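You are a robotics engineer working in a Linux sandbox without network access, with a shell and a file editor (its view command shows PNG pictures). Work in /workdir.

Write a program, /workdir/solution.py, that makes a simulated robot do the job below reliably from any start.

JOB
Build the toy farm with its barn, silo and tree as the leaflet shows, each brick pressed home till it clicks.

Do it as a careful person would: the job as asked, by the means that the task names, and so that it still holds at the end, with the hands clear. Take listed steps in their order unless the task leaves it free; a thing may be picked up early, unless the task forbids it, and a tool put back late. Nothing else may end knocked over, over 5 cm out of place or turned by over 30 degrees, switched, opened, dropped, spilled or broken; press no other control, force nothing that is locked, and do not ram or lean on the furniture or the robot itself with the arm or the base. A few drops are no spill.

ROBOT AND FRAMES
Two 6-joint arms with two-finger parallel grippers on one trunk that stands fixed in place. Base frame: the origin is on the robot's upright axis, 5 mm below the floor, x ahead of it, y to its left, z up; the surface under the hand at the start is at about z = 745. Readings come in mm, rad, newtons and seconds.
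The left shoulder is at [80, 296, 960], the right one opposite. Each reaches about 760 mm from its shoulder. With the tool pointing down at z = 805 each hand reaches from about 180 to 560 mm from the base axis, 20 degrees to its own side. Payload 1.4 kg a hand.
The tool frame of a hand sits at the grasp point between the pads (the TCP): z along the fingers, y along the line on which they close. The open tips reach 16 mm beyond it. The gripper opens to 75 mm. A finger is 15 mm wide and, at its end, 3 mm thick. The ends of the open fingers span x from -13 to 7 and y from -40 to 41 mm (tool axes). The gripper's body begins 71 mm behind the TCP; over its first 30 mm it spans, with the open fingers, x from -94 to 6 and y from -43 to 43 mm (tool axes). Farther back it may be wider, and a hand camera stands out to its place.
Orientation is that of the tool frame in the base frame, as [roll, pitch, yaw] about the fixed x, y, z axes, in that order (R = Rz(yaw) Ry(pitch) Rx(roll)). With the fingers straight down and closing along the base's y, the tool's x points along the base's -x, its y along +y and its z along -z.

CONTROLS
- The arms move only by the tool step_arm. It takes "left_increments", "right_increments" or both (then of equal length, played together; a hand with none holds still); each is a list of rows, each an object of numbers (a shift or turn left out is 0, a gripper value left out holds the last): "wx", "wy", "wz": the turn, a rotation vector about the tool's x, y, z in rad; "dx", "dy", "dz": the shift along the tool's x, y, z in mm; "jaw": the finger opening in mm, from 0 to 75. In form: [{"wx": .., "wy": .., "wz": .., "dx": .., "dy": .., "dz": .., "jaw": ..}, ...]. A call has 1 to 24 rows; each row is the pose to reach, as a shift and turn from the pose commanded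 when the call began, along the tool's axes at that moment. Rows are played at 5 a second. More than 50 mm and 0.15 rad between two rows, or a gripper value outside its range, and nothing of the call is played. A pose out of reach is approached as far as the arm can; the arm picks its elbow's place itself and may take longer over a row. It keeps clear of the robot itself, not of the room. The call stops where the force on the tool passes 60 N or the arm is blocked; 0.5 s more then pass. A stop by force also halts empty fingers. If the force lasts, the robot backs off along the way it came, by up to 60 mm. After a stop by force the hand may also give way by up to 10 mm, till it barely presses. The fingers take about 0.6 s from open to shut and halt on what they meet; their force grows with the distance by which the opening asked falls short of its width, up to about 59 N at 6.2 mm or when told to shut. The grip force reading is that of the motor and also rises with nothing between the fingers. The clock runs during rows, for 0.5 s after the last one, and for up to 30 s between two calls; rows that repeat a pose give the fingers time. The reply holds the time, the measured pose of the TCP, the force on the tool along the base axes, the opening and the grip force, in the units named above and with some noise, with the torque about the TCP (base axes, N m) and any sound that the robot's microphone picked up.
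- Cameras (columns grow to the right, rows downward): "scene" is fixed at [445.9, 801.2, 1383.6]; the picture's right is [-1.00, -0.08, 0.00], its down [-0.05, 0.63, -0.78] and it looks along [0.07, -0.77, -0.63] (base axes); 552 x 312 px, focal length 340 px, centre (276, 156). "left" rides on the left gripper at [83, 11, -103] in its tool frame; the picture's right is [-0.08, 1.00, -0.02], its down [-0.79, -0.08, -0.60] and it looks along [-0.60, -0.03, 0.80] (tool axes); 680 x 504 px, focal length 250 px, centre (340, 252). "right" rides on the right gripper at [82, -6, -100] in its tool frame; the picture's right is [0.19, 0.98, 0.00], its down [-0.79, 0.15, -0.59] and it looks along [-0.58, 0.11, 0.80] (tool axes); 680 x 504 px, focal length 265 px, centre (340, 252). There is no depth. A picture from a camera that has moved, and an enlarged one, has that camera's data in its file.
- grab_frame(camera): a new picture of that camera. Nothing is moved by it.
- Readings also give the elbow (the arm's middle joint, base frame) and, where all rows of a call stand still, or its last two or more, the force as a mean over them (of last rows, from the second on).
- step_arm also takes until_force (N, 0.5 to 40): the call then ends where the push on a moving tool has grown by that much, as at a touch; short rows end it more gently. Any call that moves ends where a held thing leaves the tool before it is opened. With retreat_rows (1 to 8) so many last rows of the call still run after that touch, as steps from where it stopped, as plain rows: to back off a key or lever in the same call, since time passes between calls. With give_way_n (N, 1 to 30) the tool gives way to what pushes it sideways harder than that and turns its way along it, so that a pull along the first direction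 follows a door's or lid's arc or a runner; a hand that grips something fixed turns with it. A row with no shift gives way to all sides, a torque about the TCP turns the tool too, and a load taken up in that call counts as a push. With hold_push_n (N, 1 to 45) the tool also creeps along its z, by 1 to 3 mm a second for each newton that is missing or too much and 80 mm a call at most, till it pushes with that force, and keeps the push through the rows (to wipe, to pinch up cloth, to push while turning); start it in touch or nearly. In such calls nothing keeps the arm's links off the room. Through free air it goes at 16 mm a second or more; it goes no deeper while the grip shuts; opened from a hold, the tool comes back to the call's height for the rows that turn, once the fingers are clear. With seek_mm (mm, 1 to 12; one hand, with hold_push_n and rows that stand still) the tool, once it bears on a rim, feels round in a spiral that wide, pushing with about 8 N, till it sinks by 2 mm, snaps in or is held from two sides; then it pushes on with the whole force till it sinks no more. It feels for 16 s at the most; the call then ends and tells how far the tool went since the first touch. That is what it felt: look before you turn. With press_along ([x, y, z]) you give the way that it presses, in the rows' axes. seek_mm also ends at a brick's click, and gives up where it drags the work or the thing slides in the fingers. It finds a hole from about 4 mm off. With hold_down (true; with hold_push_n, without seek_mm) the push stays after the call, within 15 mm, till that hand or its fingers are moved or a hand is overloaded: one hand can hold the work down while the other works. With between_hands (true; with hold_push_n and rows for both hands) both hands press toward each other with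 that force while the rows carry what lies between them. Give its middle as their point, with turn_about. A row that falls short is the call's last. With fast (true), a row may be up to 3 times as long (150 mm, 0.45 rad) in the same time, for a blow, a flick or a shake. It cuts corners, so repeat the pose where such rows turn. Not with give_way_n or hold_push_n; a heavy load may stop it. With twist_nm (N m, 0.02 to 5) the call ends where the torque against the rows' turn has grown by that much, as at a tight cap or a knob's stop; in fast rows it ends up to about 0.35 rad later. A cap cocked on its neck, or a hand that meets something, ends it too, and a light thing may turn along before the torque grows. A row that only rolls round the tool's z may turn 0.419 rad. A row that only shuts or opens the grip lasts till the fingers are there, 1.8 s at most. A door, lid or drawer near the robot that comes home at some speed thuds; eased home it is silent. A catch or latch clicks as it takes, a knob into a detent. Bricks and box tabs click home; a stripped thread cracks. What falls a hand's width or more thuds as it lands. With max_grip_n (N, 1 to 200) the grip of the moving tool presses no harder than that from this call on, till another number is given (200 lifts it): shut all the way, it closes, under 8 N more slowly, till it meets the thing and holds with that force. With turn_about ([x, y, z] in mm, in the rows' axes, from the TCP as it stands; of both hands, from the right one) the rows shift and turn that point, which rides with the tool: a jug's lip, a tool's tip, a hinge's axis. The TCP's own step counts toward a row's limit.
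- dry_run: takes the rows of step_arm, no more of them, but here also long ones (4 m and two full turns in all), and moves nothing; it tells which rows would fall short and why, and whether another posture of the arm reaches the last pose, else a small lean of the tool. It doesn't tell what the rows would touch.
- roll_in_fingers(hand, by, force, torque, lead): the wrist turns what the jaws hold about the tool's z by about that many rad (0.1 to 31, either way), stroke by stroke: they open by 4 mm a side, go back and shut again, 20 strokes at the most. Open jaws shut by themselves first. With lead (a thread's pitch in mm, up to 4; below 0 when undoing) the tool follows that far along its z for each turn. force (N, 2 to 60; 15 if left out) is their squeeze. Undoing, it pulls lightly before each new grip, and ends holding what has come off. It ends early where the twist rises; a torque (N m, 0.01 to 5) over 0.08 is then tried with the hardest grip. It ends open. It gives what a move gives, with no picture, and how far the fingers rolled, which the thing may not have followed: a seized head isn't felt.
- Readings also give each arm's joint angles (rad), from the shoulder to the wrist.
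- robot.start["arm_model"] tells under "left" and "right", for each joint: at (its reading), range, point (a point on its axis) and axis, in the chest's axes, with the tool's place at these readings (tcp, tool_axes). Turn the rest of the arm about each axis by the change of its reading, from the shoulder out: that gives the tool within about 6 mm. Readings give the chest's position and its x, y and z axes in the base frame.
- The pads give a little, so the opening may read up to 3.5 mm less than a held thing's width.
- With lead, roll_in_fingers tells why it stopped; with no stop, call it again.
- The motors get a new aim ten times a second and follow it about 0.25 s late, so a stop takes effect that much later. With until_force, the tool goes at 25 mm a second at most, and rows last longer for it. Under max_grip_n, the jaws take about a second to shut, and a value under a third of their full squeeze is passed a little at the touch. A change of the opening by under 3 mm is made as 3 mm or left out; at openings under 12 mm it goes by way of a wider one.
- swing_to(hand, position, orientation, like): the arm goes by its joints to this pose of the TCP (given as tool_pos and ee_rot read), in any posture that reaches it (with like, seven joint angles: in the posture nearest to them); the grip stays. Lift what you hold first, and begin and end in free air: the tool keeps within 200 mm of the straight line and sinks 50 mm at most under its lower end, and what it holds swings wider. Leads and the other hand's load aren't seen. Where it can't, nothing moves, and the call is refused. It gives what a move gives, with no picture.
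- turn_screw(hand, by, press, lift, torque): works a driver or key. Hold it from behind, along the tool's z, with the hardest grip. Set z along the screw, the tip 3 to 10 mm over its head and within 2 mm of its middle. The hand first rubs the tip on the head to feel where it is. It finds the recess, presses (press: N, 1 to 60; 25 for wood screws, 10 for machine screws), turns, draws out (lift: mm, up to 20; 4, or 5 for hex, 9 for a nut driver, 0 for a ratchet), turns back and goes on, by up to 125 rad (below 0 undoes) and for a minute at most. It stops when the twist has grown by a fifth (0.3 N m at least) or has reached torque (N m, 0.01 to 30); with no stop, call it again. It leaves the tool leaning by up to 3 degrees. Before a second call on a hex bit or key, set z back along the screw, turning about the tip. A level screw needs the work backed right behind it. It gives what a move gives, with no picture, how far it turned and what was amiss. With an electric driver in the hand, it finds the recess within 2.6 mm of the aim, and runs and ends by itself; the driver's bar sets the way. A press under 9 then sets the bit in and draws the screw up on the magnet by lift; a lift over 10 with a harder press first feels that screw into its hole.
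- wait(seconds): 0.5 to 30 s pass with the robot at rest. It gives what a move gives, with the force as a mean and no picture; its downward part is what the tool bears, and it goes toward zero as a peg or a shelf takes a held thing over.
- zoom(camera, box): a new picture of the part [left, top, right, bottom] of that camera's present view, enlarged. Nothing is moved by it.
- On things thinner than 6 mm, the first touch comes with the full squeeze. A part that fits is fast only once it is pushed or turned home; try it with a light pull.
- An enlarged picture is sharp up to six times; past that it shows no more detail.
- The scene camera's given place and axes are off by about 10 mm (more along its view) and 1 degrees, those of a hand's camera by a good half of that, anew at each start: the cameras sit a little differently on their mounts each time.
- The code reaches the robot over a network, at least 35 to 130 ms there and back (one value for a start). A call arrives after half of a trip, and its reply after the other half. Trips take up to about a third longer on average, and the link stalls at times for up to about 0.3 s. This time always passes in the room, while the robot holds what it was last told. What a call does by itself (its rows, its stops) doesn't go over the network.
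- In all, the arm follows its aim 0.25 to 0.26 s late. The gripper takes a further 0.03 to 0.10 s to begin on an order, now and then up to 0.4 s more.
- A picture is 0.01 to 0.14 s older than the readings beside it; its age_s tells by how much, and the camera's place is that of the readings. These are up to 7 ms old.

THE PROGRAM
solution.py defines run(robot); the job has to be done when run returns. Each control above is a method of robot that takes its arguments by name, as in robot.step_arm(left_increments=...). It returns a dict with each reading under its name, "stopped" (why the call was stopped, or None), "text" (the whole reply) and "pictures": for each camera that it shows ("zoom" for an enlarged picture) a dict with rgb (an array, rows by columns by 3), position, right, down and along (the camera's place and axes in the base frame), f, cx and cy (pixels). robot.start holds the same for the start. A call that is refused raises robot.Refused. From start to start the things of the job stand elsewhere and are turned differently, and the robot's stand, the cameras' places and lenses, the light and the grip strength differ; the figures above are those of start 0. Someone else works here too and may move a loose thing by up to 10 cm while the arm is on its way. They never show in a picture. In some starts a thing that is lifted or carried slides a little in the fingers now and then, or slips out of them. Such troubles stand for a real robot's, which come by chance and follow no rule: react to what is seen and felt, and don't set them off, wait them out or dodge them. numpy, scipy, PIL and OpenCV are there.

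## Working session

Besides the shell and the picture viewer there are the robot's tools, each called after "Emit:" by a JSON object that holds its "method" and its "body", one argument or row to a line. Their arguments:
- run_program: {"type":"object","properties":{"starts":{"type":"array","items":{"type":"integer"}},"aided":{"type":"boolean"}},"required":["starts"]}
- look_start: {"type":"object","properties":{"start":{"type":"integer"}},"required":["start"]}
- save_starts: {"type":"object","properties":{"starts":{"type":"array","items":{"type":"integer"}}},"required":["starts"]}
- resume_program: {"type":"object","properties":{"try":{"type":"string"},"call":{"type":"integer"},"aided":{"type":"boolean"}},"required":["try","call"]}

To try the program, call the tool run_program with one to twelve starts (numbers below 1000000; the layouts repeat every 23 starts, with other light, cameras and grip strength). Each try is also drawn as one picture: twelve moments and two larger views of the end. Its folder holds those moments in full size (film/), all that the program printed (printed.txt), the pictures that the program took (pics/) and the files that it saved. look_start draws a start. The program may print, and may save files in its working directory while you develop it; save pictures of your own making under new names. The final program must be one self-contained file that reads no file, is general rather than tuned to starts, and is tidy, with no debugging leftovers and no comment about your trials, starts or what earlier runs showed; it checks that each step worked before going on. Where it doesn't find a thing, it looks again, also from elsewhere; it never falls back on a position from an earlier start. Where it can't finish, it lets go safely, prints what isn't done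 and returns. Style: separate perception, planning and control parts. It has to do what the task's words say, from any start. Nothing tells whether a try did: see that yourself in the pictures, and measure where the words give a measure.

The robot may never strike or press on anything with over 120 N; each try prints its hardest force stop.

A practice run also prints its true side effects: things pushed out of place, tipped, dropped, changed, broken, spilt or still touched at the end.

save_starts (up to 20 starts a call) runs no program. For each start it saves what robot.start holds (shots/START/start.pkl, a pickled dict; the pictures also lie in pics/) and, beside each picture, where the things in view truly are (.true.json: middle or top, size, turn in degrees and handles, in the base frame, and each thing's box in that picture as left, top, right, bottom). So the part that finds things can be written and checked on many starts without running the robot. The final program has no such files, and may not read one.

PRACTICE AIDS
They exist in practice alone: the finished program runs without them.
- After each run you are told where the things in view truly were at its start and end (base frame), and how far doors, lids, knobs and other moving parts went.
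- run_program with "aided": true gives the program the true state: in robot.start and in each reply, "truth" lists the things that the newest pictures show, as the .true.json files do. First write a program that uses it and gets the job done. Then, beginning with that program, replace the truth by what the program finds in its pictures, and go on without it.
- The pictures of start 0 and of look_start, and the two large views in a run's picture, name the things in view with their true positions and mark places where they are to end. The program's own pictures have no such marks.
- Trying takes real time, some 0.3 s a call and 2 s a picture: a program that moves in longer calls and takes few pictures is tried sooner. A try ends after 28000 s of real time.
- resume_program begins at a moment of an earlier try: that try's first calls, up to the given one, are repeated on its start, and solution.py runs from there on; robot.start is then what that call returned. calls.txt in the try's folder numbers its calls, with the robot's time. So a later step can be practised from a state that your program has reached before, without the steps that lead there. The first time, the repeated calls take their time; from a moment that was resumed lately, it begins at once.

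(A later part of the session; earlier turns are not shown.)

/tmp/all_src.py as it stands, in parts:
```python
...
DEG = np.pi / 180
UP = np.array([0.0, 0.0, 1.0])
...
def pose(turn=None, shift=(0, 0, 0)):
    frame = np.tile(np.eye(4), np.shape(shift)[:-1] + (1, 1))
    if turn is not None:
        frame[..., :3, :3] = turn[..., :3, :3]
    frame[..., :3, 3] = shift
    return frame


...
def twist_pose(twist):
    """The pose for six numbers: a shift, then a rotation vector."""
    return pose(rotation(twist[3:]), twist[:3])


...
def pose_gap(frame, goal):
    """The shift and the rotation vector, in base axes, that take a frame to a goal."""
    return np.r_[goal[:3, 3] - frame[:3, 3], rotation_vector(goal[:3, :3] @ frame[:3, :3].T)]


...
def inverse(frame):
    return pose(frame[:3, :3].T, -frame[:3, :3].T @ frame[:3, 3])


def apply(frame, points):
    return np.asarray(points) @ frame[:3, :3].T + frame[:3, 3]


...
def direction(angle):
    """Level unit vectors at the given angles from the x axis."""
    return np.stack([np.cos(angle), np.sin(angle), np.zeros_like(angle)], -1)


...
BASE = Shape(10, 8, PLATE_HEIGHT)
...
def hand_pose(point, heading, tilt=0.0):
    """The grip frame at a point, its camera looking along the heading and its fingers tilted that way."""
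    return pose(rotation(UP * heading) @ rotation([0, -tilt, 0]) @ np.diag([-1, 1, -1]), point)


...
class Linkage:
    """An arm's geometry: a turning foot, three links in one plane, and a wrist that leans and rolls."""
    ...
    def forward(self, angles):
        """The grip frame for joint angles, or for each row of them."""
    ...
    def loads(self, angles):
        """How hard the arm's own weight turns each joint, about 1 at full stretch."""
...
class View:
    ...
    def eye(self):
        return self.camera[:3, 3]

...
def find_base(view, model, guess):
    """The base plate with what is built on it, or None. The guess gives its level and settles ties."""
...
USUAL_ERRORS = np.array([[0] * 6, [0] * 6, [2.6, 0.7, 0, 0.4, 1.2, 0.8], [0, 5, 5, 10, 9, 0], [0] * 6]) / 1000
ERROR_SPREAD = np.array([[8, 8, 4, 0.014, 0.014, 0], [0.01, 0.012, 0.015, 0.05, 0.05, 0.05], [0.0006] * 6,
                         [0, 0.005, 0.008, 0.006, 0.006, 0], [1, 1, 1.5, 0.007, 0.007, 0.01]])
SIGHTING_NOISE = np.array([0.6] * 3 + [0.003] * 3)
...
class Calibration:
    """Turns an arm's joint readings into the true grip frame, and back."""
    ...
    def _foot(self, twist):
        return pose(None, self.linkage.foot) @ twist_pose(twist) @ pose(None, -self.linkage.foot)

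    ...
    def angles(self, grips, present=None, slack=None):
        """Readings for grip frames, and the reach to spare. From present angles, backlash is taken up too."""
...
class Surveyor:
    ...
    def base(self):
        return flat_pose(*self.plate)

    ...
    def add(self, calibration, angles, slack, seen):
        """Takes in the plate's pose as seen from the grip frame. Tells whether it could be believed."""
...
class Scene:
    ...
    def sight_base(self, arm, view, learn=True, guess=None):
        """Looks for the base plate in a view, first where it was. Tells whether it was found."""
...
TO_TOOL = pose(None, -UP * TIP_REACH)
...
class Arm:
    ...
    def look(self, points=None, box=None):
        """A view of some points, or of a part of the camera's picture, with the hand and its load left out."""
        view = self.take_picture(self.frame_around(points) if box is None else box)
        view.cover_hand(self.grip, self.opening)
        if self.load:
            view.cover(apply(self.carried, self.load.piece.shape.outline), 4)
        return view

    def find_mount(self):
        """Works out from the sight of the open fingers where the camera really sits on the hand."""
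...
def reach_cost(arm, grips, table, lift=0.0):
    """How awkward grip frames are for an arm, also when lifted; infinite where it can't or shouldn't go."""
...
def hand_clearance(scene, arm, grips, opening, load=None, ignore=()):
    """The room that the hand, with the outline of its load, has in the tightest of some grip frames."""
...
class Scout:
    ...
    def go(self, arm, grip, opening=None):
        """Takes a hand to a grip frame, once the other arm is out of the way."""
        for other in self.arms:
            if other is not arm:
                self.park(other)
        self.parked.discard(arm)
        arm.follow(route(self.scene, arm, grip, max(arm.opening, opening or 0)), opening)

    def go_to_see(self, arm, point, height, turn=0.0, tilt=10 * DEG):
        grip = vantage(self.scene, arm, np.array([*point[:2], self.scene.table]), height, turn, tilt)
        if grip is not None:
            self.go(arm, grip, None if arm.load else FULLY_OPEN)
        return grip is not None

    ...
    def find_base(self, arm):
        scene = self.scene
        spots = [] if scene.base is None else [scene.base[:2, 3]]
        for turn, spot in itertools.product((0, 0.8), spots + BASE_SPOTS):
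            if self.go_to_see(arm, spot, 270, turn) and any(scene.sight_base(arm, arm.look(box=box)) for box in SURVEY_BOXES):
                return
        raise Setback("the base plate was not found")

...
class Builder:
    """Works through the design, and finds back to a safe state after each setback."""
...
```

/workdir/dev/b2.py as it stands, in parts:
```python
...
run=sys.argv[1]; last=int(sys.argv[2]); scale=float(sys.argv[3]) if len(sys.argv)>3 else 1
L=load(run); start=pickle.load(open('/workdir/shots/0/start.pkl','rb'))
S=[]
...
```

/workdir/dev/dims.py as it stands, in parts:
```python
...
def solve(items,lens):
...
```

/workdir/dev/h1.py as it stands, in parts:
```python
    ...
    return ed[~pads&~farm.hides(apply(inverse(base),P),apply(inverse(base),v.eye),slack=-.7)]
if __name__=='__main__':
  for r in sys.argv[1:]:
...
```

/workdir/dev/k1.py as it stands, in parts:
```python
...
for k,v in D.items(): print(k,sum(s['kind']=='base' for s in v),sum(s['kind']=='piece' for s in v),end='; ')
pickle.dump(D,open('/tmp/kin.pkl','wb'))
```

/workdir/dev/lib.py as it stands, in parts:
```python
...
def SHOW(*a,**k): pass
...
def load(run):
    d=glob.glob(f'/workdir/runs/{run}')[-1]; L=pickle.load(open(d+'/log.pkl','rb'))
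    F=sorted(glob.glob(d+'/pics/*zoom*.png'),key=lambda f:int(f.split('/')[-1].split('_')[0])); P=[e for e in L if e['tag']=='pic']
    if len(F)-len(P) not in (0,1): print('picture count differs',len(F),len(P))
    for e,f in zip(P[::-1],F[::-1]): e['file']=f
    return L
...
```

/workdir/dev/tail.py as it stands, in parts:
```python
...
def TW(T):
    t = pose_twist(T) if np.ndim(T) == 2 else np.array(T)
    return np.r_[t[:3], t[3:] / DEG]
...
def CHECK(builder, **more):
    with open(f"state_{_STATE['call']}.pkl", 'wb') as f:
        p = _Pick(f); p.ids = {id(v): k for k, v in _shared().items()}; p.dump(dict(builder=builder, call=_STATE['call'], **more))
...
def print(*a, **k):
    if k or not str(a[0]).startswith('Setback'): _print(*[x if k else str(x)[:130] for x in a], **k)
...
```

```bash
cd /workdir/dev && cat > k2.py <<'E'
from lib import *
D=pickle.load(open('/tmp/kin.pkl','rb')); start=pickle.load(open('/workdir/shots/0/start.pkl','rb'))
K={s:Linkage(start,s) for s in('left','right')}
G={}
for (run,side),v in D.items(): G.setdefault((run.split('start')[1],side),[]).extend(dict(s,run=run) for s in v)
def rv(R): return Rotation.from_matrix(R).as_rotvec()
def RV(v): return Rotation.from_rotvec(v).as_matrix()
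def prep(S):
    S2=[];seen=set()
    for s in S:
        key=tuple(np.round(s['q']*12))+(s['kind'],)
        if key in seen: continue
        seen.add(key); S2.append(s)
    S=S2
    d={k:np.array([s[k] for s in S]) for k in('q','slack','seen','true','kind','call')}
    keys=[(s['run'] if s['call']>100 else '',s['call']//40*(s['call']>100),)+tuple(s['true'][:2].ravel().round(2)) if s['kind']=='base' else None for s in S]
    U=[k for k in set(keys) if k and keys.count(k)>2]
    d['epoch']=np.array([U.index(k) if k in U else -1 for k in keys]); d['n']=len(U)
    d['noise']=np.array([[.5,.5,.5,.002,.002,.002] if k in U else [.7,.7,.5,.002,.002,.006] if k else [1,1,1.3,9,9,9] for k in keys])
    return d
def model(mode,k,x,q,sl,par):
    E=USUAL_ERRORS+x[:30].reshape(5,6)*ERROR_SPREAD; C=Calibration(k); y=x[30:]
    if mode=='old':
        return C._foot(E[0])@k.forward(q+E[1]-E[2]*sl+E[3]*k.loads(q+E[1]))@twist_pose(E[4])
    if mode=='split':
        b=q-E[2]*sl+E[3]*k.loads(q)
        A=k.forward(b+x[6:12]*0.012)@TO_TOOL; B=k.forward(b+y[:6]*0.04)
        return C._foot(E[0]*par)@pose(B,A[:,:3,3])@inverse(TO_TOOL)@twist_pose(E[4])
    if mode=='world':
        b=q-E[2]*sl+E[3]*k.loads(q)
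        A=k.forward(b+x[6:12]*0.012)@TO_TOOL
        return C._foot(E[0]*par)@pose(RV(y[:3]*.04)@A[:,:3,:3]@RV(y[3:6]*.02),A[:,:3,3])@inverse(TO_TOOL)@twist_pose(E[4])
def fit(mode,side,d,par=0,model=model,N=36):
    def gaps(x):
        P=model(mode,K[side],x[:N],d['q'],d['slack'],par)@d['seen']
        g=np.c_[P[:,:3,3]-d['true'][:,:3,3],rv(P[:,:3,:3]@d['true'][:,:3,:3].transpose(0,2,1))]
        nu=np.vstack([x[N+1:].reshape(-1,3)*[.3,.3,.005],np.zeros(3)])[d['epoch']]
        g[:,[0,1,5]]-=nu; g[:,2]-=x[N]*.3
        return g
    def res(x):
        r=(gaps(x)/d['noise']).ravel(); r=r/(1+(r/4)**2)**.25
        return np.r_[r,x]
    r=least_squares(res,np.zeros(N+1+3*d['n']))
    return 2*r.cost,r.x[:N],gaps(r.x)
if __name__=='__main__':
    for (st,side),S in G.items():
        d=prep(S); out=[]
        for mode,par in(('old',0),('split',0),('split',.4),('world',0),('world',.4)):
            c,x,g=fit(mode,side,d,par); out.append(round(c))
            if (mode,par)==('split',0): xs=x
        print(st,side,len(d['q']),out,xs[6:12]*12,xs[30:]*40)
E
python k2.py
```

```text
47 right 47 [111, 269, 122, 219, 122] [ -7.94 -16.16   1.25  -3.39 -14.53   1.21] [-6.05 -7.34 -7.34 -7.34 -3.86 -4.52]
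47 left 30 [303, 645, 317, 507, 315] [ -8.13  -8.47 -13.72  -1.8  -23.56 -10.1 ] [-41.32  -8.52  -8.52  -8.52  -7.05 -88.53]
49 right 23 [57, 121, 65, 107, 61] [ -6.71  -7.41   6.81  -8.29 -21.44  -1.97] [  0.34  -5.08  -5.07  -5.08 -10.16  -2.68]
49 left 43 [59, 306, 73, 309, 73] [-11.66  -8.71  -6.88   9.01 -16.5   -0.62] [ -5.69   2.27   2.27   2.27 -21.57   2.44]
66 right 9 [58, 141, 89, 168, 99] [-5.01 -4.62 -9.23 -3.09 24.66 12.88] [-2.75  1.16  1.16  1.16 66.46 37.04]
66 left 36 [72, 131, 80, 141, 80] [ -6.61 -13.84   2.03  -0.49 -16.68   9.25] [ -2.37 -10.57 -10.57 -10.58  -0.31  38.73]
67 right 24 [89, 638, 138, 661, 139] [-28.48   5.16 -20.04  31.31 -15.78  10.56] [-17.34  14.85  14.85  14.85 -24.61  34.99]
67 left 18 [66, 128, 72, 130, 73] [ 0.94 -6.24 -2.29 -4.59 -7.1  -1.11] [ -2.11  -7.82  -7.82  -7.82   6.04 -15.34]
51 right 39 [87, 116, 84, 123, 87] [ 5.06 -8.93  2.18 -6.93  1.32 -5.56] [ -5.37  -5.51  -5.51  -5.51  22.66 -41.37]
51 left 15 [102, 381, 166, 444, 167] [ 20.37 -18.35  20.52 -32.29  19.93  -3.08] [ 12.15 -28.63 -28.63 -28.63 -23.66  17.64]
63 right 10 [34, 47, 47, 47, 46] [13.13 -3.71 -6.79 -7.59 31.86  8.64] [ 9.51 -7.52 -7.52 -7.52 55.3  30.4 ]
63 left 15 [378, 558, 498, 553, 498] [  5.15 -51.17  20.64 -60.87 -12.07  -5.14] [ 23.38 -48.47 -48.47 -48.47  -2.18 -36.68]
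```

```bash
cd /workdir/dev && cat > k3.py <<'E'
from k2 import *
def jac(k,q):
    A=k.forward(q)@TO_TOOL; J=[]
    for j in range(6):
        B=k.forward(q+1e-5*np.eye(6)[j])@TO_TOOL
        J.append(np.c_[B[:,:3,3]-A[:,:3,3],rv(B[:,:3,:3]@A[:,:3,:3].transpose(0,2,1))]/1e-5)
    return np.stack(J,2)
cache={}
def model(mode,k,x,q,sl,par):
    lam,Lr,zs,fs=par
    E=USUAL_ERRORS+x[:30].reshape(5,6)*ERROR_SPREAD; C=Calibration(k); y=x[30:]
    key=(q.tobytes(),par)
    if key not in cache:
        W=np.array([1,1,1,Lr,Lr,Lr]); J=jac(k,q)*W[:,None]; JT=J.transpose(0,2,1)
        cache[key]=np.linalg.solve(JT@J+lam**2*np.eye(6),JT)*W
    dq=cache[key]@(y*[4,4,4,.04,.04,.04])+x[6:12]*zs
    return C._foot(E[0]*fs)@k.forward(q+dq-E[2]*sl+E[3]*k.loads(q+dq))@twist_pose(E[4])
if __name__=='__main__':
  P={k:prep(S) for k,S in G.items()}
  print(list(P))
  for par in eval(sys.argv[1]):
    out=[round(fit('',k[1],d,par,model)[0]) for k,d in P.items()]
    print(par,out,sum(out),flush=True)
E
python k3.py "[(1,300,.01,.5),(20,300,.01,.5),(35,300,.01,.5),(50,300,.01,.5),(20,1000,.01,.5),(35,1000,.01,.5),(50,1000,.01,.5)]"
```

```text
[('47', 'right'), ('47', 'left'), ('49', 'right'), ('49', 'left'), ('66', 'right'), ('66', 'left'), ('67', 'right'), ('67', 'left'), ('51', 'right'), ('51', 'left'), ('63', 'right'), ('63', 'left')]
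(1, 300, 0.01, 0.5) [119, 327, 60, 74, 111, 84, 141, 71, 91, 177, 57, 528] 1840
(20, 300, 0.01, 0.5) [119, 327, 59, 74, 111, 84, 141, 72, 92, 166, 57, 508] 1810
(35, 300, 0.01, 0.5) [119, 327, 58, 74, 110, 85, 142, 72, 92, 150, 57, 470] 1756
(50, 300, 0.01, 0.5) [119, 326, 59, 74, 110, 85, 142, 72, 92, 145, 57, 457] 1738
(20, 1000, 0.01, 0.5) [119, 327, 60, 74, 111, 84, 141, 72, 91, 167, 58, 515] 1819
(35, 1000, 0.01, 0.5) [118, 327, 60, 73, 111, 85, 141, 72, 91, 146, 58, 469] 1751
(50, 1000, 0.01, 0.5) [118, 326, 60, 73, 110, 86, 142, 72, 91, 132, 59, 435] 1704
```

```bash
cd /workdir/dev && cat > k4.py <<'E'
from k2 import *
np.set_printoptions(precision=1,formatter={'float':lambda x:f'{x:5.1f}'})
for key in eval(sys.argv[1]):
    d=prep(G[key]); k=K[key[1]]
    c,x,g=fit('old',key[1],d)
    print(key,round(c)); print(x[:30].reshape(5,6))
    for i in range(len(g)):
        if d['kind'][i]=='base':
            true=d['true'][i]@inverse(d['seen'][i])@TO_TOOL; nom=k.forward(d['q'][i])@TO_TOOL
            print(d['call'][i],TW(g[i]),TW(pose_gap(nom,true)),(d['q'][i]*100).astype(int),nom[:3,3].astype(int),''.join('-0+'[int(round(s))+1] for s in d['slack'][i]))
E
python k4.py "[('47','left'),('67','right'),('66','right')]"
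```

```text
('47', 'left') 303
[[  0.1  -0.2  -0.3   0.0  -1.4  -0.0]
 [ -0.7  -0.1  -0.3   0.1  -0.4  -1.2]
 [ -1.0  -1.2  -0.1   0.1  -0.7  -0.5]
 [ -0.0   0.6   0.3  -0.1  -0.2  -0.0]
 [  0.7   0.0   0.2  -0.4   1.0   0.2]]
23 [  1.4   0.8   0.1  -0.1  -0.1   0.0] [  0.3   1.9  -2.1   1.6  -0.0  -2.8] [ 78  90  63 123 157   2] [424 -63 948] ++-+-+
25 [ -0.0  -0.0   0.5  -0.0  -0.0  -0.0] [  1.1   1.1  -2.2   0.7  -1.4  -2.6] [ 61  94  84 100 115 -80] [479 -42 886] -++---
27 [ -0.1  -0.2   0.3   0.0  -0.0  -0.0] [  1.0   4.3  -3.1   2.0  -0.4  -2.7] [ 78  67 130  62 158   8] [425 -69 897] +-+-++
29 [ -0.1  -0.1  -0.8   0.0  -0.0  -0.1] [  0.4   3.7  -4.2   2.6   1.1  -2.3] [101  89  90  98 209 100] [ 388 -131  897] ++-+++
31 [  0.2  -0.5   0.4  -0.1  -0.0  -0.0] [  0.1   3.7  -3.9   1.9  -0.1  -2.9] [ 79 104  75  89 159   9] [ 455 -102  861] -+----
224 [  0.4   0.6  -0.8   0.0   0.0  -0.3] [  2.3   3.6  -1.6   1.2  -0.7  -2.7] [ 75  89 120  63 141 -29] [433 -66 814] ++-+++
310 [  0.5   0.0  -0.5  -0.1   0.0  -0.2] [  2.5   4.2  -2.5   1.5  -0.7  -2.8] [ 77 103  88  80 142 -26] [447 -99 830] +--+++
335 [ -0.7   0.5   5.1   3.4   2.0  -0.2] [ -0.2   6.5 -10.7  -1.9  -2.7  -2.9] [ 77 107  82  84 143 -27] [450 -97 825] -++---
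569 [ -0.0  -0.5  -0.0   0.0  -0.1  -0.0] [ -1.6   1.1   0.7   0.2   0.7  -3.3] [ 12  91 106  87 161  17] [560 238 833] ---+++
602 [  0.3  -0.3  -0.7   0.1   0.1   0.0] [ -2.5   1.2   0.8   0.6   0.7  -3.3] [ 11  90 108  74 163  15] [591 243 844] ---+++
650 [ -0.0   0.3   1.0  -0.1  -0.1  -0.1] [ -2.0   0.3  -1.1   0.7   0.9  -3.2] [ 10 106  74  90 162  15] [618 243 848] -+-+++
704 [ -0.5  -0.2  -0.4  -0.0   0.1  -0.3] [ -2.0   0.7   0.7   0.8   0.6  -2.9] [ 10  81 119  71 160  14] [575 245 856] ---+--
751 [  0.5  -0.1   0.2   0.0   0.0   0.3] [ -2.4   3.3  -0.2   0.7   0.8  -3.3] [ 10  95  89  86 162  15] [602 244 864] +--+--
895 [ -0.5   0.8   0.7   0.0   0.0   0.6] [ -1.8   0.5  -0.9   1.0   0.6  -3.8] [ 10  88 106  71 157  10] [604 240 861] --+--+
973 [  0.2   0.9   0.2  -0.0   0.0   0.5] [ -2.7  -0.1   0.0   0.7   0.8  -3.8] [ 11  84 107  79 163  20] [584 242 870] -+--++
27 [ -0.3   0.1   0.3   0.0  -0.0   0.0] [  1.2   4.1  -3.1   2.0  -0.4  -2.7] [ 78  67 130  62 158   8] [424 -68 896] +-+-++
31 [ -0.2  -0.6   0.5  -0.0  -0.1   0.0] [  0.6   3.9  -4.0   1.9  -0.1  -3.0] [ 79 104  74  90 159   9] [ 455 -103  862] -+----
291 [ -0.0   0.2  -0.9  -0.0   0.0   0.1] [  3.2   4.1  -2.2   1.3  -0.8  -3.1] [ 76 107  81  84 140 -31] [455 -97 829] ++-+++
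399 [ -0.6  -0.5  -0.2  -0.0   0.1  -0.4] [  3.1   4.5  -3.0   1.3  -0.8  -2.6] [ 77 104  73  94 140 -31] [ 451 -100  863] ++-+++
('67', 'right') 89
[[  1.8  -0.6  -0.4  -0.2  -1.3  -0.0]
 [ -0.8   0.0   0.3   1.1  -0.7   0.8]
 [ -1.6  -0.1  -0.3   0.1  -0.7  -0.1]
 [ -0.0   0.8  -0.8  -0.3   0.2   0.0]
 [  0.6   0.1   0.2  -0.3   0.3   0.1]]
24 [ -0.1  -0.6  -0.6  -0.0  -0.0  -0.0] [ -2.8  -3.4  -0.4   1.0   3.9  -2.4] [ 29  42 148 103 157   4] [ 426 -190  929] --+--+
26 [  0.2   0.2  -0.0   0.0  -0.0   0.0] [  0.1  -7.9  -0.1   0.3   3.8  -3.0] [ 42  77 136  94 160  91] [440 -93 824] ++--++
28 [  0.0  -0.2   0.6  -0.1  -0.0   0.1] [ -1.4  -9.5  -8.1   0.1   4.3  -1.6] [ 61  -8 231  32 164   3] [ 330 -120  898] +-+-+-
30 [ -0.1   0.3  -0.2   0.0   0.0   0.0] [ -1.0 -13.5  -2.9  -1.0   4.0  -2.8] [  62   51  171   75  145 -100] [391 -83 842] ++-+--
32 [ -0.6   0.6  -0.8   0.1   0.0   0.0] [ -0.8 -10.6  -0.4  -0.7   3.8  -2.8] [ 59  89 118 100 159   0] [427 -57 815] -+-+++
46 [ -0.3  -0.3  -0.5  -0.0   0.0   0.0] [ -1.1 -10.7  -2.3  -0.4   4.0  -2.6] [ 59  55 160  74 160   1] [401 -75 853] ++---+
86 [  0.9  -0.4   0.3   0.1  -0.1  -0.3] [ -0.9 -13.3  -3.8  -1.1   4.0  -2.4] [ 70  76 152  64 160   7] [389 -21 790] ++-+--
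160 [  0.7   0.3   1.7   0.1  -0.2   0.1] [  0.5 -10.0  -3.9  -0.0   3.7  -2.9] [ 51  70 156  79 173 143] [425 -72 802] +++-++
225 [  0.7  -0.0   0.6   0.1  -0.1   0.2] [ -2.3 -11.7  -5.6  -0.3   4.4  -2.5] [ 56  59 173  46 158  -7] [423 -75 812] +-+---
328 [  0.2  -0.7  -0.2  -0.1   0.1  -0.3] [  0.3 -16.1  -4.3  -1.9   3.6  -2.6] [  76   67  148   90  144 -144] [392 -14 838] ++-+--
476 [  0.3   1.0   0.4   0.0  -0.0   0.1] [ -0.6 -15.5  -4.5  -1.3   3.9  -3.0] [  61   62  151   93  144 -161] [423 -69 847] +--+--
512 [ -1.3  -0.4   0.3  -0.0   0.1  -0.3] [  3.5 -12.5  -5.1  -0.5   2.8  -2.5] [ 76  66 141 106 200 169] [390 -24 857] +-++++
917 [  0.0   0.1  -0.2   0.1   0.1  -0.3] [ -2.3  -6.3  -1.0   0.6   3.9  -2.0] [ 36  62 177  53 158 -10] [ 425 -165  789] -+-+++
943 [ -0.3   0.4   0.2   0.0  -0.0  -0.5] [ -1.2  -7.6  -1.3   0.6   3.9  -2.2] [ 36  58 175  60 158 -10] [ 423 -167  808] ++-+--
976 [  0.6   0.4   0.3  -0.2  -0.0   0.3] [ -2.6  -7.2  -1.9   1.1   3.8  -2.9] [ 34  55 170  70 166  38] [ 425 -166  830] +-++++
1009 [ -0.6   0.5  -0.3   0.0   0.1   0.1] [ -2.9  -6.9  -3.3   0.8   4.1  -2.2] [ 37  40 185  53 159  -9] [ 425 -164  851] --+---
1047 [ -0.5   0.2  -0.5  -0.1   0.1  -0.0] [ -2.8  -6.5  -1.4   0.7   4.0  -2.4] [ 37  50 164  79 159 -10] [ 426 -165  864] --+---
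1138 [ -0.2  -0.0  -0.1  -0.1   0.0  -0.5] [ -1.0  -9.2  -5.2   0.6   3.9  -1.4] [ 52  10 237  22 173  31] [ 334 -157  830] +-+-++
('66', 'right') 58
[[  1.1   0.3  -0.2   0.3  -1.1   0.0]
 [  1.3   0.1   0.5   0.3   1.1   1.1]
 [ -0.6   0.2   0.7   0.1  -0.9  -0.4]
 [ -0.0  -0.2   0.9  -0.4  -1.8  -0.0]
 [  1.2   0.8  -0.0  -0.4  -0.1  -0.1]]
12 [  0.2   0.2   0.3   0.1  -0.1  -0.0] [  2.4  -4.6  -2.0  -3.3  -0.4  -3.0] [ 65  84  80 129 156   1] [433 -13 931] ++-+--
14 [ -0.1  -0.7  -1.0  -0.1   0.1   0.0] [  5.9  -4.6  -3.2  -1.9  -2.0  -3.0] [102  98  74 105 193  89] [369 156 890] ++--++
16 [ -0.3   0.1   0.0   0.1   0.0  -0.0] [  0.5  -5.9  -7.4  -2.8   0.1  -3.3] [ 85  64 134  59 151  -3] [391  96 898] --+---
18 [ -0.1  -0.2  -0.4  -0.2  -0.0   0.1] [ -0.4  -5.9  -7.1  -3.8   1.1  -2.8] [ 69  94  83  99 109 -91] [453  84 894] -+-+--
20 [ -0.1   1.0   0.8   0.0  -0.0   0.0] [  2.1  -7.5  -6.7  -2.9  -0.1  -3.5] [ 85 102  80  85 151  -4] [423 131 858] ++--++
34 [  1.4  -0.6   0.9   0.0  -0.1  -0.1] [  1.0  -6.3  -6.8  -3.0  -0.1  -3.4] [ 85  89  96  82 151  -2] [411 115 879] ++---+
754 [ -1.1   1.2  -0.1  -0.1   0.1   0.4] [  3.1  -8.5  -5.9  -2.9  -0.3  -4.0] [ 87  81 112  76 148  -8] [387 111 875] ++-+--
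```

```bash
cd /workdir && cat src/60_planning.py; cat exp/tips.py; cat dev/build.py
```

```text
# ======================================================================================
# Planning
# ======================================================================================

LEAST_SPARE = 8.0
SHELF_FRONT = 150.0
GRASP_TILTS = np.array([8, 0, 16, -10, 24, 32, 39]) * DEG
STEEPEST_PRESS = 25 * DEG
HOVER = 42.0
SEAT_HOVER = 30.0
FINGER_ROOM = 18.0
RELEASE_ROOM = 8.0
EASY_REACH = 490.0
BETWEEN_ARMS = np.array([390.0, 0.0])
DRAG_HOVER = 25.0
STUD_GRIP = 3 * PITCH + 2 * STUD_RADIUS


@dataclass(eq=False)
class Grasp:
    """The grip frame in a piece's frame, and the piece's width between the fingers."""
    grip: np.ndarray
    width: float
    tilt: float
    cost: float

    def opening(self, room):
        return min(self.width + room, FULLY_OPEN)

    def fits(self, opening):
        return -3.5 < opening - self.width < 1.5

    @property
    def hover(self):
        """From how high above the grasp the camera sees the piece steeply enough."""
        return HOVER + max(0.0, self.tilt / DEG - 20) * 1.5


def grasps_of(shape):
    """All the ways to take an upright piece by two of its sides."""
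    grasps = []
    turn = {"round": 15, "slope": 180}.get(shape.form, 90)
    depths = [(11.0, 0.0), (8.0, 1.0)] if shape.height > PLATE_HEIGHT else [(4.6, 0.0)]
    for heading, tilt, (depth, cost) in itertools.product(np.arange(0, 360, turn) * DEG, GRASP_TILTS, depths):
        width = 2 * shape.half[int(abs(np.cos(heading)) > 0.7)]
        if width > FULLY_OPEN - 10 or (shape is ROUND and cost):
            continue
        along = (depth / 2) * np.tan(tilt) * (tilt > 0) - depth / 6
        tip = direction(heading) * along + UP * (shape.height - depth + FINGER_FRONT * abs(np.sin(tilt)))
        tip[0] -= 2.0 * (shape is SLOPE)
        cost += ((tilt - GRASP_TILTS[0]) / (14 * DEG)) ** 2 + 1.5 * (width > 50)
        grasps.append(Grasp(hand_pose(tip, heading, tilt), width, tilt, cost))
    return grasps


GRASPS = {shape: grasps_of(shape) for shape in set(SHAPES.values())}


def reach_cost(arm, grips, table, lift=0.0):
    """How awkward grip frames are for an arm, also when lifted; infinite where it can't or shouldn't go."""
    cost = 0.0
    for frames in (grips, raised(grips, lift))[:1 + bool(np.any(lift))]:
        angles, spare = arm.calibration.angles(frames)
        shelf = (frames @ arm.mount)[..., 0, 3] < SHELF_FRONT
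        cost = np.maximum(cost, np.where((spare < LEAST_SPARE) | shelf, np.inf, (20 / spare.clip(1)) ** 2))
    return cost + 0.15 * angles[..., 5] ** 2


def hand_clearance(scene, arm, grips, opening, load=None, ignore=()):
    """The room that the hand, with the outline of its load, has in the tightest of some grip frames."""
    points = hand_points(opening, arm.mount)
    points = points if load is None else np.vstack([points, load])
    margins = np.tile(0.7 + 0.04 * norm(points[:, [0, 2]]), len(grips))
    points = np.vstack([apply(grip, points) for grip in grips])
    if (points[:, 2] - 2 * margins).min() < scene.table - 5:
        return -1.0
    return scene.clearance(points, margins, ignore)


def crowding_cost(scene, arm, grip, openings, ignore=()):
    """How tight it is for the hand to come straight down to a grip frame; infinite if it would touch."""
    grips = [raised(grip, height) for height in (0, 6, 14, 28)]
    room = min(hand_clearance(scene, arm, grips, opening, ignore=ignore) for opening in openings)
    return 4 / (room + 1) if room > 0 else np.inf


def route(scene, arm, goal, opening):
    """Joint angles that take the hand to a grip frame: up, across no higher than needed, and down."""
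    load = arm.load and apply(arm.load.in_hand, arm.load.piece.shape.skin)
    start, end = arm.angles, arm.calibration.angles(goal)[0]
    count = int(max(np.abs(end - start).max() / 0.1, norm(goal[:3, 3] - arm.grip[:3, 3]) / 32)) + 2
    shares = np.linspace(0, 1, count + 1)
    shares = 0.6 * shares + 0.2 * (1 - np.cos(np.pi * shares))
    across = arm.calibration.grip(start + shares[:, None] * (end - start))
    heights = across[[0, -1], 2, 3]
    for level in heights.max() + np.array([0, 12, 25, 45, 70, 100, 140]):
        across[:, 2, 3] = level
        up, down = (np.linspace(0, height - level, int(np.ceil((level - height) / 25)) + 1) for height in heights)
        grips = [raised(across[0], z) for z in up[-2::-1]] + list(across[1:]) + [raised(across[-1], z) for z in down[1:]]
        path = arm.calibration.angles(np.array(grips))[0]
        ends = arm.calibration.angles(across)[0]
        swept = arm.calibration.grip(np.linspace(ends[:-1], ends[1:], 3, endpoint=False).reshape(-1, 6))
        if hand_clearance(scene, arm, swept, opening, load) > min(9, norm(goal[:2, 3] - arm.grip[:2, 3]) / 10):
            break
    return path


def vantage(scene, arm, point, height, turn=0.0, tilt=10 * DEG):
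    """A grip frame from which the camera sees a point clear of the fingers, as like the one asked for as can be."""
    away = point - arm.linkage.foot
    options = sorted(itertools.product(np.arange(-90, 91, 15) * DEG, np.arange(-20, 46, 5) * DEG),
                     key=lambda option: abs(option[0] - turn) + 2 * abs(option[1] - tilt))
    for turn, tilt in options:
        heading = np.arctan2(away[1], away[0]) + turn
        grip = hand_pose(point + height * (UP - direction(heading) * np.tan(tilt + 16 * DEG)), heading, tilt)
        grip = grip @ pose(None, -arm.mount[:3, 3])
        if np.isfinite(reach_cost(arm, grip, scene.table)) and hand_clearance(scene, arm, [grip], FULLY_OPEN) > 10:
            return grip
    return None


def seats_of(step):
    """A step's seat, in each turn that leaves the piece looking the same."""
    return [step.seat @ flat_pose(0, 0, 0, yaw) for yaw in np.arange(0, 6.2, step.shape.period)]


def seatings(scene, arms, step):
    """For each arm and grasp that can press the step's piece home: the cost, and the seat in the plate's frame."""
    best = {}
    for arm, seat in itertools.product(arms, seats_of(step)):
        for grasp in GRASPS[step.shape]:
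            grip = scene.base @ seat @ grasp.grip
            cost = 2 * reach_cost(arm, grip, scene.table, SEAT_HOVER) + grasp.cost
            if grasp.tilt < STEEPEST_PRESS and cost < best.get((arm, grasp), [np.inf])[0]:
                cost += crowding_cost(scene, arm, grip, (grasp.width, grasp.opening(RELEASE_ROOM)))
                if cost < best.get((arm, grasp), [np.inf])[0]:
                    best[arm, grasp] = cost, seat
    return best


def press_points(shape):
    """Where the fingertips can press on a piece: its middle first."""
    if shape is SLOPE:
        return np.array([[-5.5, y, shape.top] for y in (0, -PITCH, PITCH)])
    length = np.eye(3)[shape.half.argmax()] * max(shape.half.max() - PITCH, PITCH / 2)
    return UP * shape.top + np.outer((0, -1, 1), length)


def plan_press(scene, arms, point):
    """An arm and a grip frame, in the plate's frame, that set the shut fingertips on a point of the farm, or None."""
    plans = []
    for arm, heading, tilt in itertools.product(arms, np.arange(4) * np.pi / 2, GRASP_TILTS):
        grip = hand_pose(point, heading, tilt) @ pose(None, -pressing_edge(tilt))
        hover = raised(scene.base @ grip, STUD_HEIGHT)
        cost = reach_cost(arm, hover, scene.table, SEAT_HOVER) + 10 * abs(tilt)
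        if np.isfinite(cost) and np.isfinite(crowding_cost(scene, arm, hover, [0])):
            plans.append((cost, (arm, grip, pressing_edge(tilt))))
    return min(plans, key=lambda plan: plan[0])[1] if plans else None


def pressing_edge(tilt):
    """The point of the fingertips that bears on a level face."""
    return np.array([FINGER_FRONT * np.sign(tilt), 0, 0])


def takings(scene, arms, piece):
    """The cost of each arm and grasp that can take a piece where it lies."""
    costs = {}
    grasps = GRASPS[piece.shape]
    grips = piece.place @ np.array([grasp.grip for grasp in grasps])
    for arm in arms:
        reaches = reach_cost(arm, grips, scene.table, np.array([[grasp.hover] for grasp in grasps]))
        for grasp, grip, cost in zip(grasps, grips, reaches):
            if np.isfinite(cost):
                cost += crowding_cost(scene, arm, grip, [grasp.opening(FINGER_ROOM)], [piece])
            if np.isfinite(cost):
                costs[arm, grasp] = cost
    return costs


def costs_of(seats):
    return {key: cost for key, (cost, _) in seats.items()}


def plan_fetch(scene, arms, seats, pieces):
    """The best way to take one of the pieces straight to its seat: piece, arm, grasp and seat, or None."""
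    plans = []
    for piece in pieces:
        for (arm, grasp), cost in takings(scene, arms, piece).items():
            if (arm, grasp) in seats:
                seat_cost, seat = seats[arm, grasp]
                plans.append((cost + seat_cost + norm(piece.middle - scene.base[:3, 3]) / 300, (piece, arm, grasp, seat)))
    return min(plans, key=lambda plan: plan[0])[1] if plans else None


def inside_by(outline, points):
    """How far points lie inside the hull of an outline, seen from above; below 0 they are outside."""
    sides = ConvexHull(outline[:, :2]).equations
    return -(points[..., :2] @ sides[:, :2].T + sides[:, 2]).max(-1)


def free_spots(scene, piece, keep_clear):
    """Places on the table where a piece can be put down, and the room around each."""
    low, high = scene.ground.min(0), scene.ground.max(0)
    spots = np.mgrid[low[0]:high[0]:18, low[1]:high[1]:18].reshape(2, -1).T
    room = -inside_by(keep_clear, spots) - 8
    for other in scene.pieces:
        if other is not piece:
            room = np.minimum(room, norm(spots - other.middle[:2]) - other.shape.radius)
    room -= piece.shape.radius
    usable = (room > 8) & (inside_by(scene.ground, spots) > piece.shape.radius)
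    return spots[usable], room[usable]


def plan_ferry(scene, piece, takes, onward, keep_clear):
    """One of the ways to take a piece, and where to put it for one of the onward ones: arm, grasp and place, or None.

    Failing that, the place is one that is easy to reach and near the middle between the arms.
    """
    takes = {key: cost + key[1].cost for key, cost in takes.items()}
    spots, room = free_spots(scene, piece, keep_clear)
    if not takes or not len(spots):
        return None
    yaws = np.arange(0, 2 * np.pi, np.pi / 6)
    places = np.array([pose(rotation(UP * yaw), np.c_[spots, np.full(len(spots), scene.table)]) for yaw in yaws])

    def costs_at_places(options):
        chosen = varied(options)
        return chosen, np.array([options[arm, grasp] + reach_cost(arm, raised(places @ grasp.grip, grasp.hover), scene.table)
                                 for arm, grasp in chosen])

    choices, put = costs_at_places(takes)
    detour = 30 + norm(spots - BETWEEN_ARMS) / 20 + 100 * (norm(spots - piece.middle[:2]) < 40)
    again = np.minimum(costs_at_places(onward)[1].min(0), detour) if onward else 0
    total = put + again + 40 / room + norm(spots - piece.middle[:2]) / 200
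    for index in np.argsort(total, axis=None)[:1500]:
        choice, *where = np.unravel_index(index, total.shape)
        (arm, grasp), place = choices[choice], places[tuple(where)]
        if np.isfinite(total.flat[index] + crowding_cost(scene, arm, place @ grasp.grip, [grasp.opening(FINGER_ROOM)], [piece])):
            SHOW('  ferry cost', total.flat[index])  #DBG
            return arm, grasp, place
    return None


def varied(options, most=24):
    """The cheapest options and an even choice of the others."""
    ranked = sorted(options, key=options.get)
    return ranked[:most // 2] + ranked[most // 2::max(1, len(ranked) * 2 // most)]


def plan_drag(scene, arms, piece):
    """A way to draw a piece nearer under the shut fingers: the arm and its first and last grip frame, or None."""
    plans = []
    for arm in arms:
        away = (piece.middle - arm.linkage.foot) * [1, 1, 0]
        bearing = np.arctan2(away[1], away[0])
        tip = apply(piece.place, UP * piece.shape.top - [6 * (piece.shape is SLOPE), 0, 0]) + 4 * unit(away)
        wanted = np.clip(norm(away) - EASY_REACH, 40, 200)
        for tilt, roll in itertools.product(np.arange(20, 66, 5) * DEG, np.array([-100, -70, 70, 100]) * DEG):
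            first = hand_pose(tip + 2 * UP, bearing, tilt) @ flat_pose(0, 0, 0, roll)
            cost = reach_cost(arm, first, scene.table, DRAG_HOVER) + 3 * tilt
            if np.isfinite(cost):
                plans += [(cost + abs(swerve) * 3 + (1 - share) * 8, arm, first, direction(bearing + swerve) * -wanted * share)
                          for swerve in np.arange(-60, 61, 15) * DEG for share in (1, 0.7, 0.4)]
    for _, arm, first, shift in sorted(plans, key=lambda plan: plan[0]):
        shifts = np.linspace(0, shift, int(norm(shift) / 10) + 2)
        trail = (apply(piece.place, piece.shape.skin) + shifts[2:, None]).reshape(-1, 3)
        if inside_by(scene.ground, piece.middle + shift) > 0 and scene.clearance(trail, np.full(len(trail), 6), [piece]) > 0:
            if hand_clearance(scene, arm, shifted(first, shifts), 0, ignore=[piece]) > 0:
                return arm, first, shifted(first, shift)
    return None


def plan_base_grip(scene, arms, shift):
    """An arm and a grip frame, in the plate's frame, that hold the plate by its studs all through a shift."""
    plans = []
    for arm, heading, tilt in itertools.product(arms, np.arange(4) * np.pi / 2, GRASP_TILTS):
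        for ahead, aside in itertools.product((-2.5, -1.5, -0.5, 0.5, 1.5), (-2, -1, 0, 1, 2)):
            point = (direction(heading) * ahead + direction(heading + np.pi / 2) * aside) * PITCH
            grip = hand_pose(point + UP * (BASE.height + FINGER_FRONT * abs(np.sin(tilt))), heading, tilt)
            ends = shifted(scene.base @ grip, np.array([0 * shift, shift]))
            plans.append((reach_cost(arm, ends, scene.table, HOVER).max() + norm(point) / 20 + 3 * abs(tilt), arm, grip))
    for cost, arm, grip in sorted(plans, key=lambda plan: plan[0]):
        grips = shifted(scene.base @ grip, np.linspace(0, shift, 12))
        if np.isfinite(cost) and hand_clearance(scene, arm, grips, STUD_GRIP + 4, ignore=[BASE]) > 0:
            return arm, grip
    return None


def plan_base_shift(scene, arms):
    """The shift of the base plate, as small as will do, after which the arms reach every seat with ease."""
    shifts = np.mgrid[-240:241:12, -240:241:12, :1].reshape(3, -1).T
    corners = apply(scene.base, BASE.corners)
    shifts = shifts[inside_by(scene.ground, corners + shifts[:, None]).min(1) > -5]
    bases = shifted(scene.base, shifts)[:, None]
    cost = norm(shifts) / 120 + 1.0 * (norm(shifts) > 0)
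    worst = np.zeros(len(shifts))
    for step in scene.to_build:
        grips = np.array([seat @ grasp.grip for seat in seats_of(step)[:1] for grasp in GRASPS[step.shape]
                          if grasp.cost < 0.5 and abs(grasp.grip[1, 1]) > (0.8 if step.shape is ROUND else 0.99)])
        easiest = np.min([reach_cost(arm, raised(bases @ grips, SEAT_HOVER), scene.table).min(1) for arm in arms], 0)
        worst = np.maximum(worst, easiest.clip(0, 50))
    cost += 2 * worst
    for index in np.argsort(cost)[:200]:
        cost[index] += 0.5 * len(pieces_in_way(scene, shifts[index])) - 100
    SHOW('base shift', shifts[cost.argmin()], 'worst', worst[cost.argmin()], 'unmoved', worst[norm(shifts) == 0])  #DBG
    return shifts[cost.argmin()]


def swept_by_base(scene, shift):
    corners = apply(scene.base, BASE.corners)
    return np.vstack([corners, corners + shift])


def pieces_in_way(scene, shift):
    if not norm(shift):
        return []
    swept = swept_by_base(scene, shift)
    return [piece for piece in scene.pieces if inside_by(swept, apply(piece.place, piece.shape.skin)).max() > -12]


def away_from_neighbours(scene, step):
    """A level unit vector in the plate's frame that leads away from pieces right beside the seat, or zero."""
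    beside = [step.seat[:3, 3] - other.seat[:3, 3] for other in scene.built]
    return unit(sum((gap * [1, 0, 0] for gap in beside if abs(gap[2]) < 1 and norm(gap) < 2.2 * PITCH), np.zeros(3)))


_held = Handler.press_held
def _maybe(self, arm, seat):
    if (len(self.scene.built) + int(arm.robot.start['left_tool_pos'][0] * 10)) % 3: _held(self, arm, seat)
Handler.press_held = _maybe
"""build.py [final | exp/file.py | runs/x/state_N.pkl ...]: concatenates src/ into solution.py"""
import glob,sys,base64,zlib
src=''.join(open(f).read() for f in sorted(glob.glob('/workdir/src/*.py')))
if sys.argv[1:]==['final']:
    src=''.join(l for l in src.splitlines(True) if not l.rstrip().endswith('#DBG')).rstrip()+'\n'
else:
    for f in sys.argv[1:]: src+=('_SAVED=%r\n'%base64.b64encode(zlib.compress(open(f,'rb').read()))) if f.endswith('.pkl') else open(f).read()
    src+=open('/workdir/dev/tail.py').read()
compile(src,'solution.py','exec'); open('/workdir/solution.py','w').write(src); print(len(src.splitlines()),'lines')
```

```bash
cd /workdir && cat > exp/kin.py <<'E'
def run(robot):
    b = Builder(robot); scene, scout = b.scene, b.scout
    for arm in b.arms:
        scout.go_to_see(arm, arm.linkage.foot * [0, 0.5, 0] + [430, 0, 0], 270); arm.find_mount()
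    CHECK(b)
    rng = np.random.default_rng(1)
    global SIGHTING_NOISE
    SIGHTING_NOISE *= 3
    for arm in b.arms:
        scout.find_base(arm)
        grips = []
        while len(grips) < 55:
            tilt = rng.uniform(-12, 40) * DEG; bearing = rng.uniform(-np.pi, np.pi)
            h = rng.uniform(140, 300); off = rng.uniform(0, 1.0) * h
            eye = scene.base[:3, 3] + UP * h - direction(bearing) * off
            g = hand_pose(eye, bearing + rng.uniform(-1.2, 1.2), tilt) @ pose(None, -arm.mount[:3, 3])
            loc = apply(inverse(g @ arm.mount), scene.base[:3, 3]); u = loc[:2] / loc[2]
            if g[2, 3] > scene.table + 45 and abs(u[0]) < .8 and -.65 < u[1] < 0.0 and loc[2] > 0 and np.isfinite(reach_cost(arm, g, scene.table)) and hand_clearance(scene, arm, [g], 75) > 10:
                grips.append(g)
        while grips:
            i = int(np.argmin([np.abs(arm.calibration.angles(g)[0] - arm.angles).max() for g in grips])); g = grips.pop(i)
            try:
                scout.go(arm, g, 75)
                scene.sight_base(arm, arm.look(apply(scene.base, BASE.corners)))
            except Setback as s: SHOW('SETBACK', s)
E
python dev/build.py exp/kin.py
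```

```text
2319 lines
```

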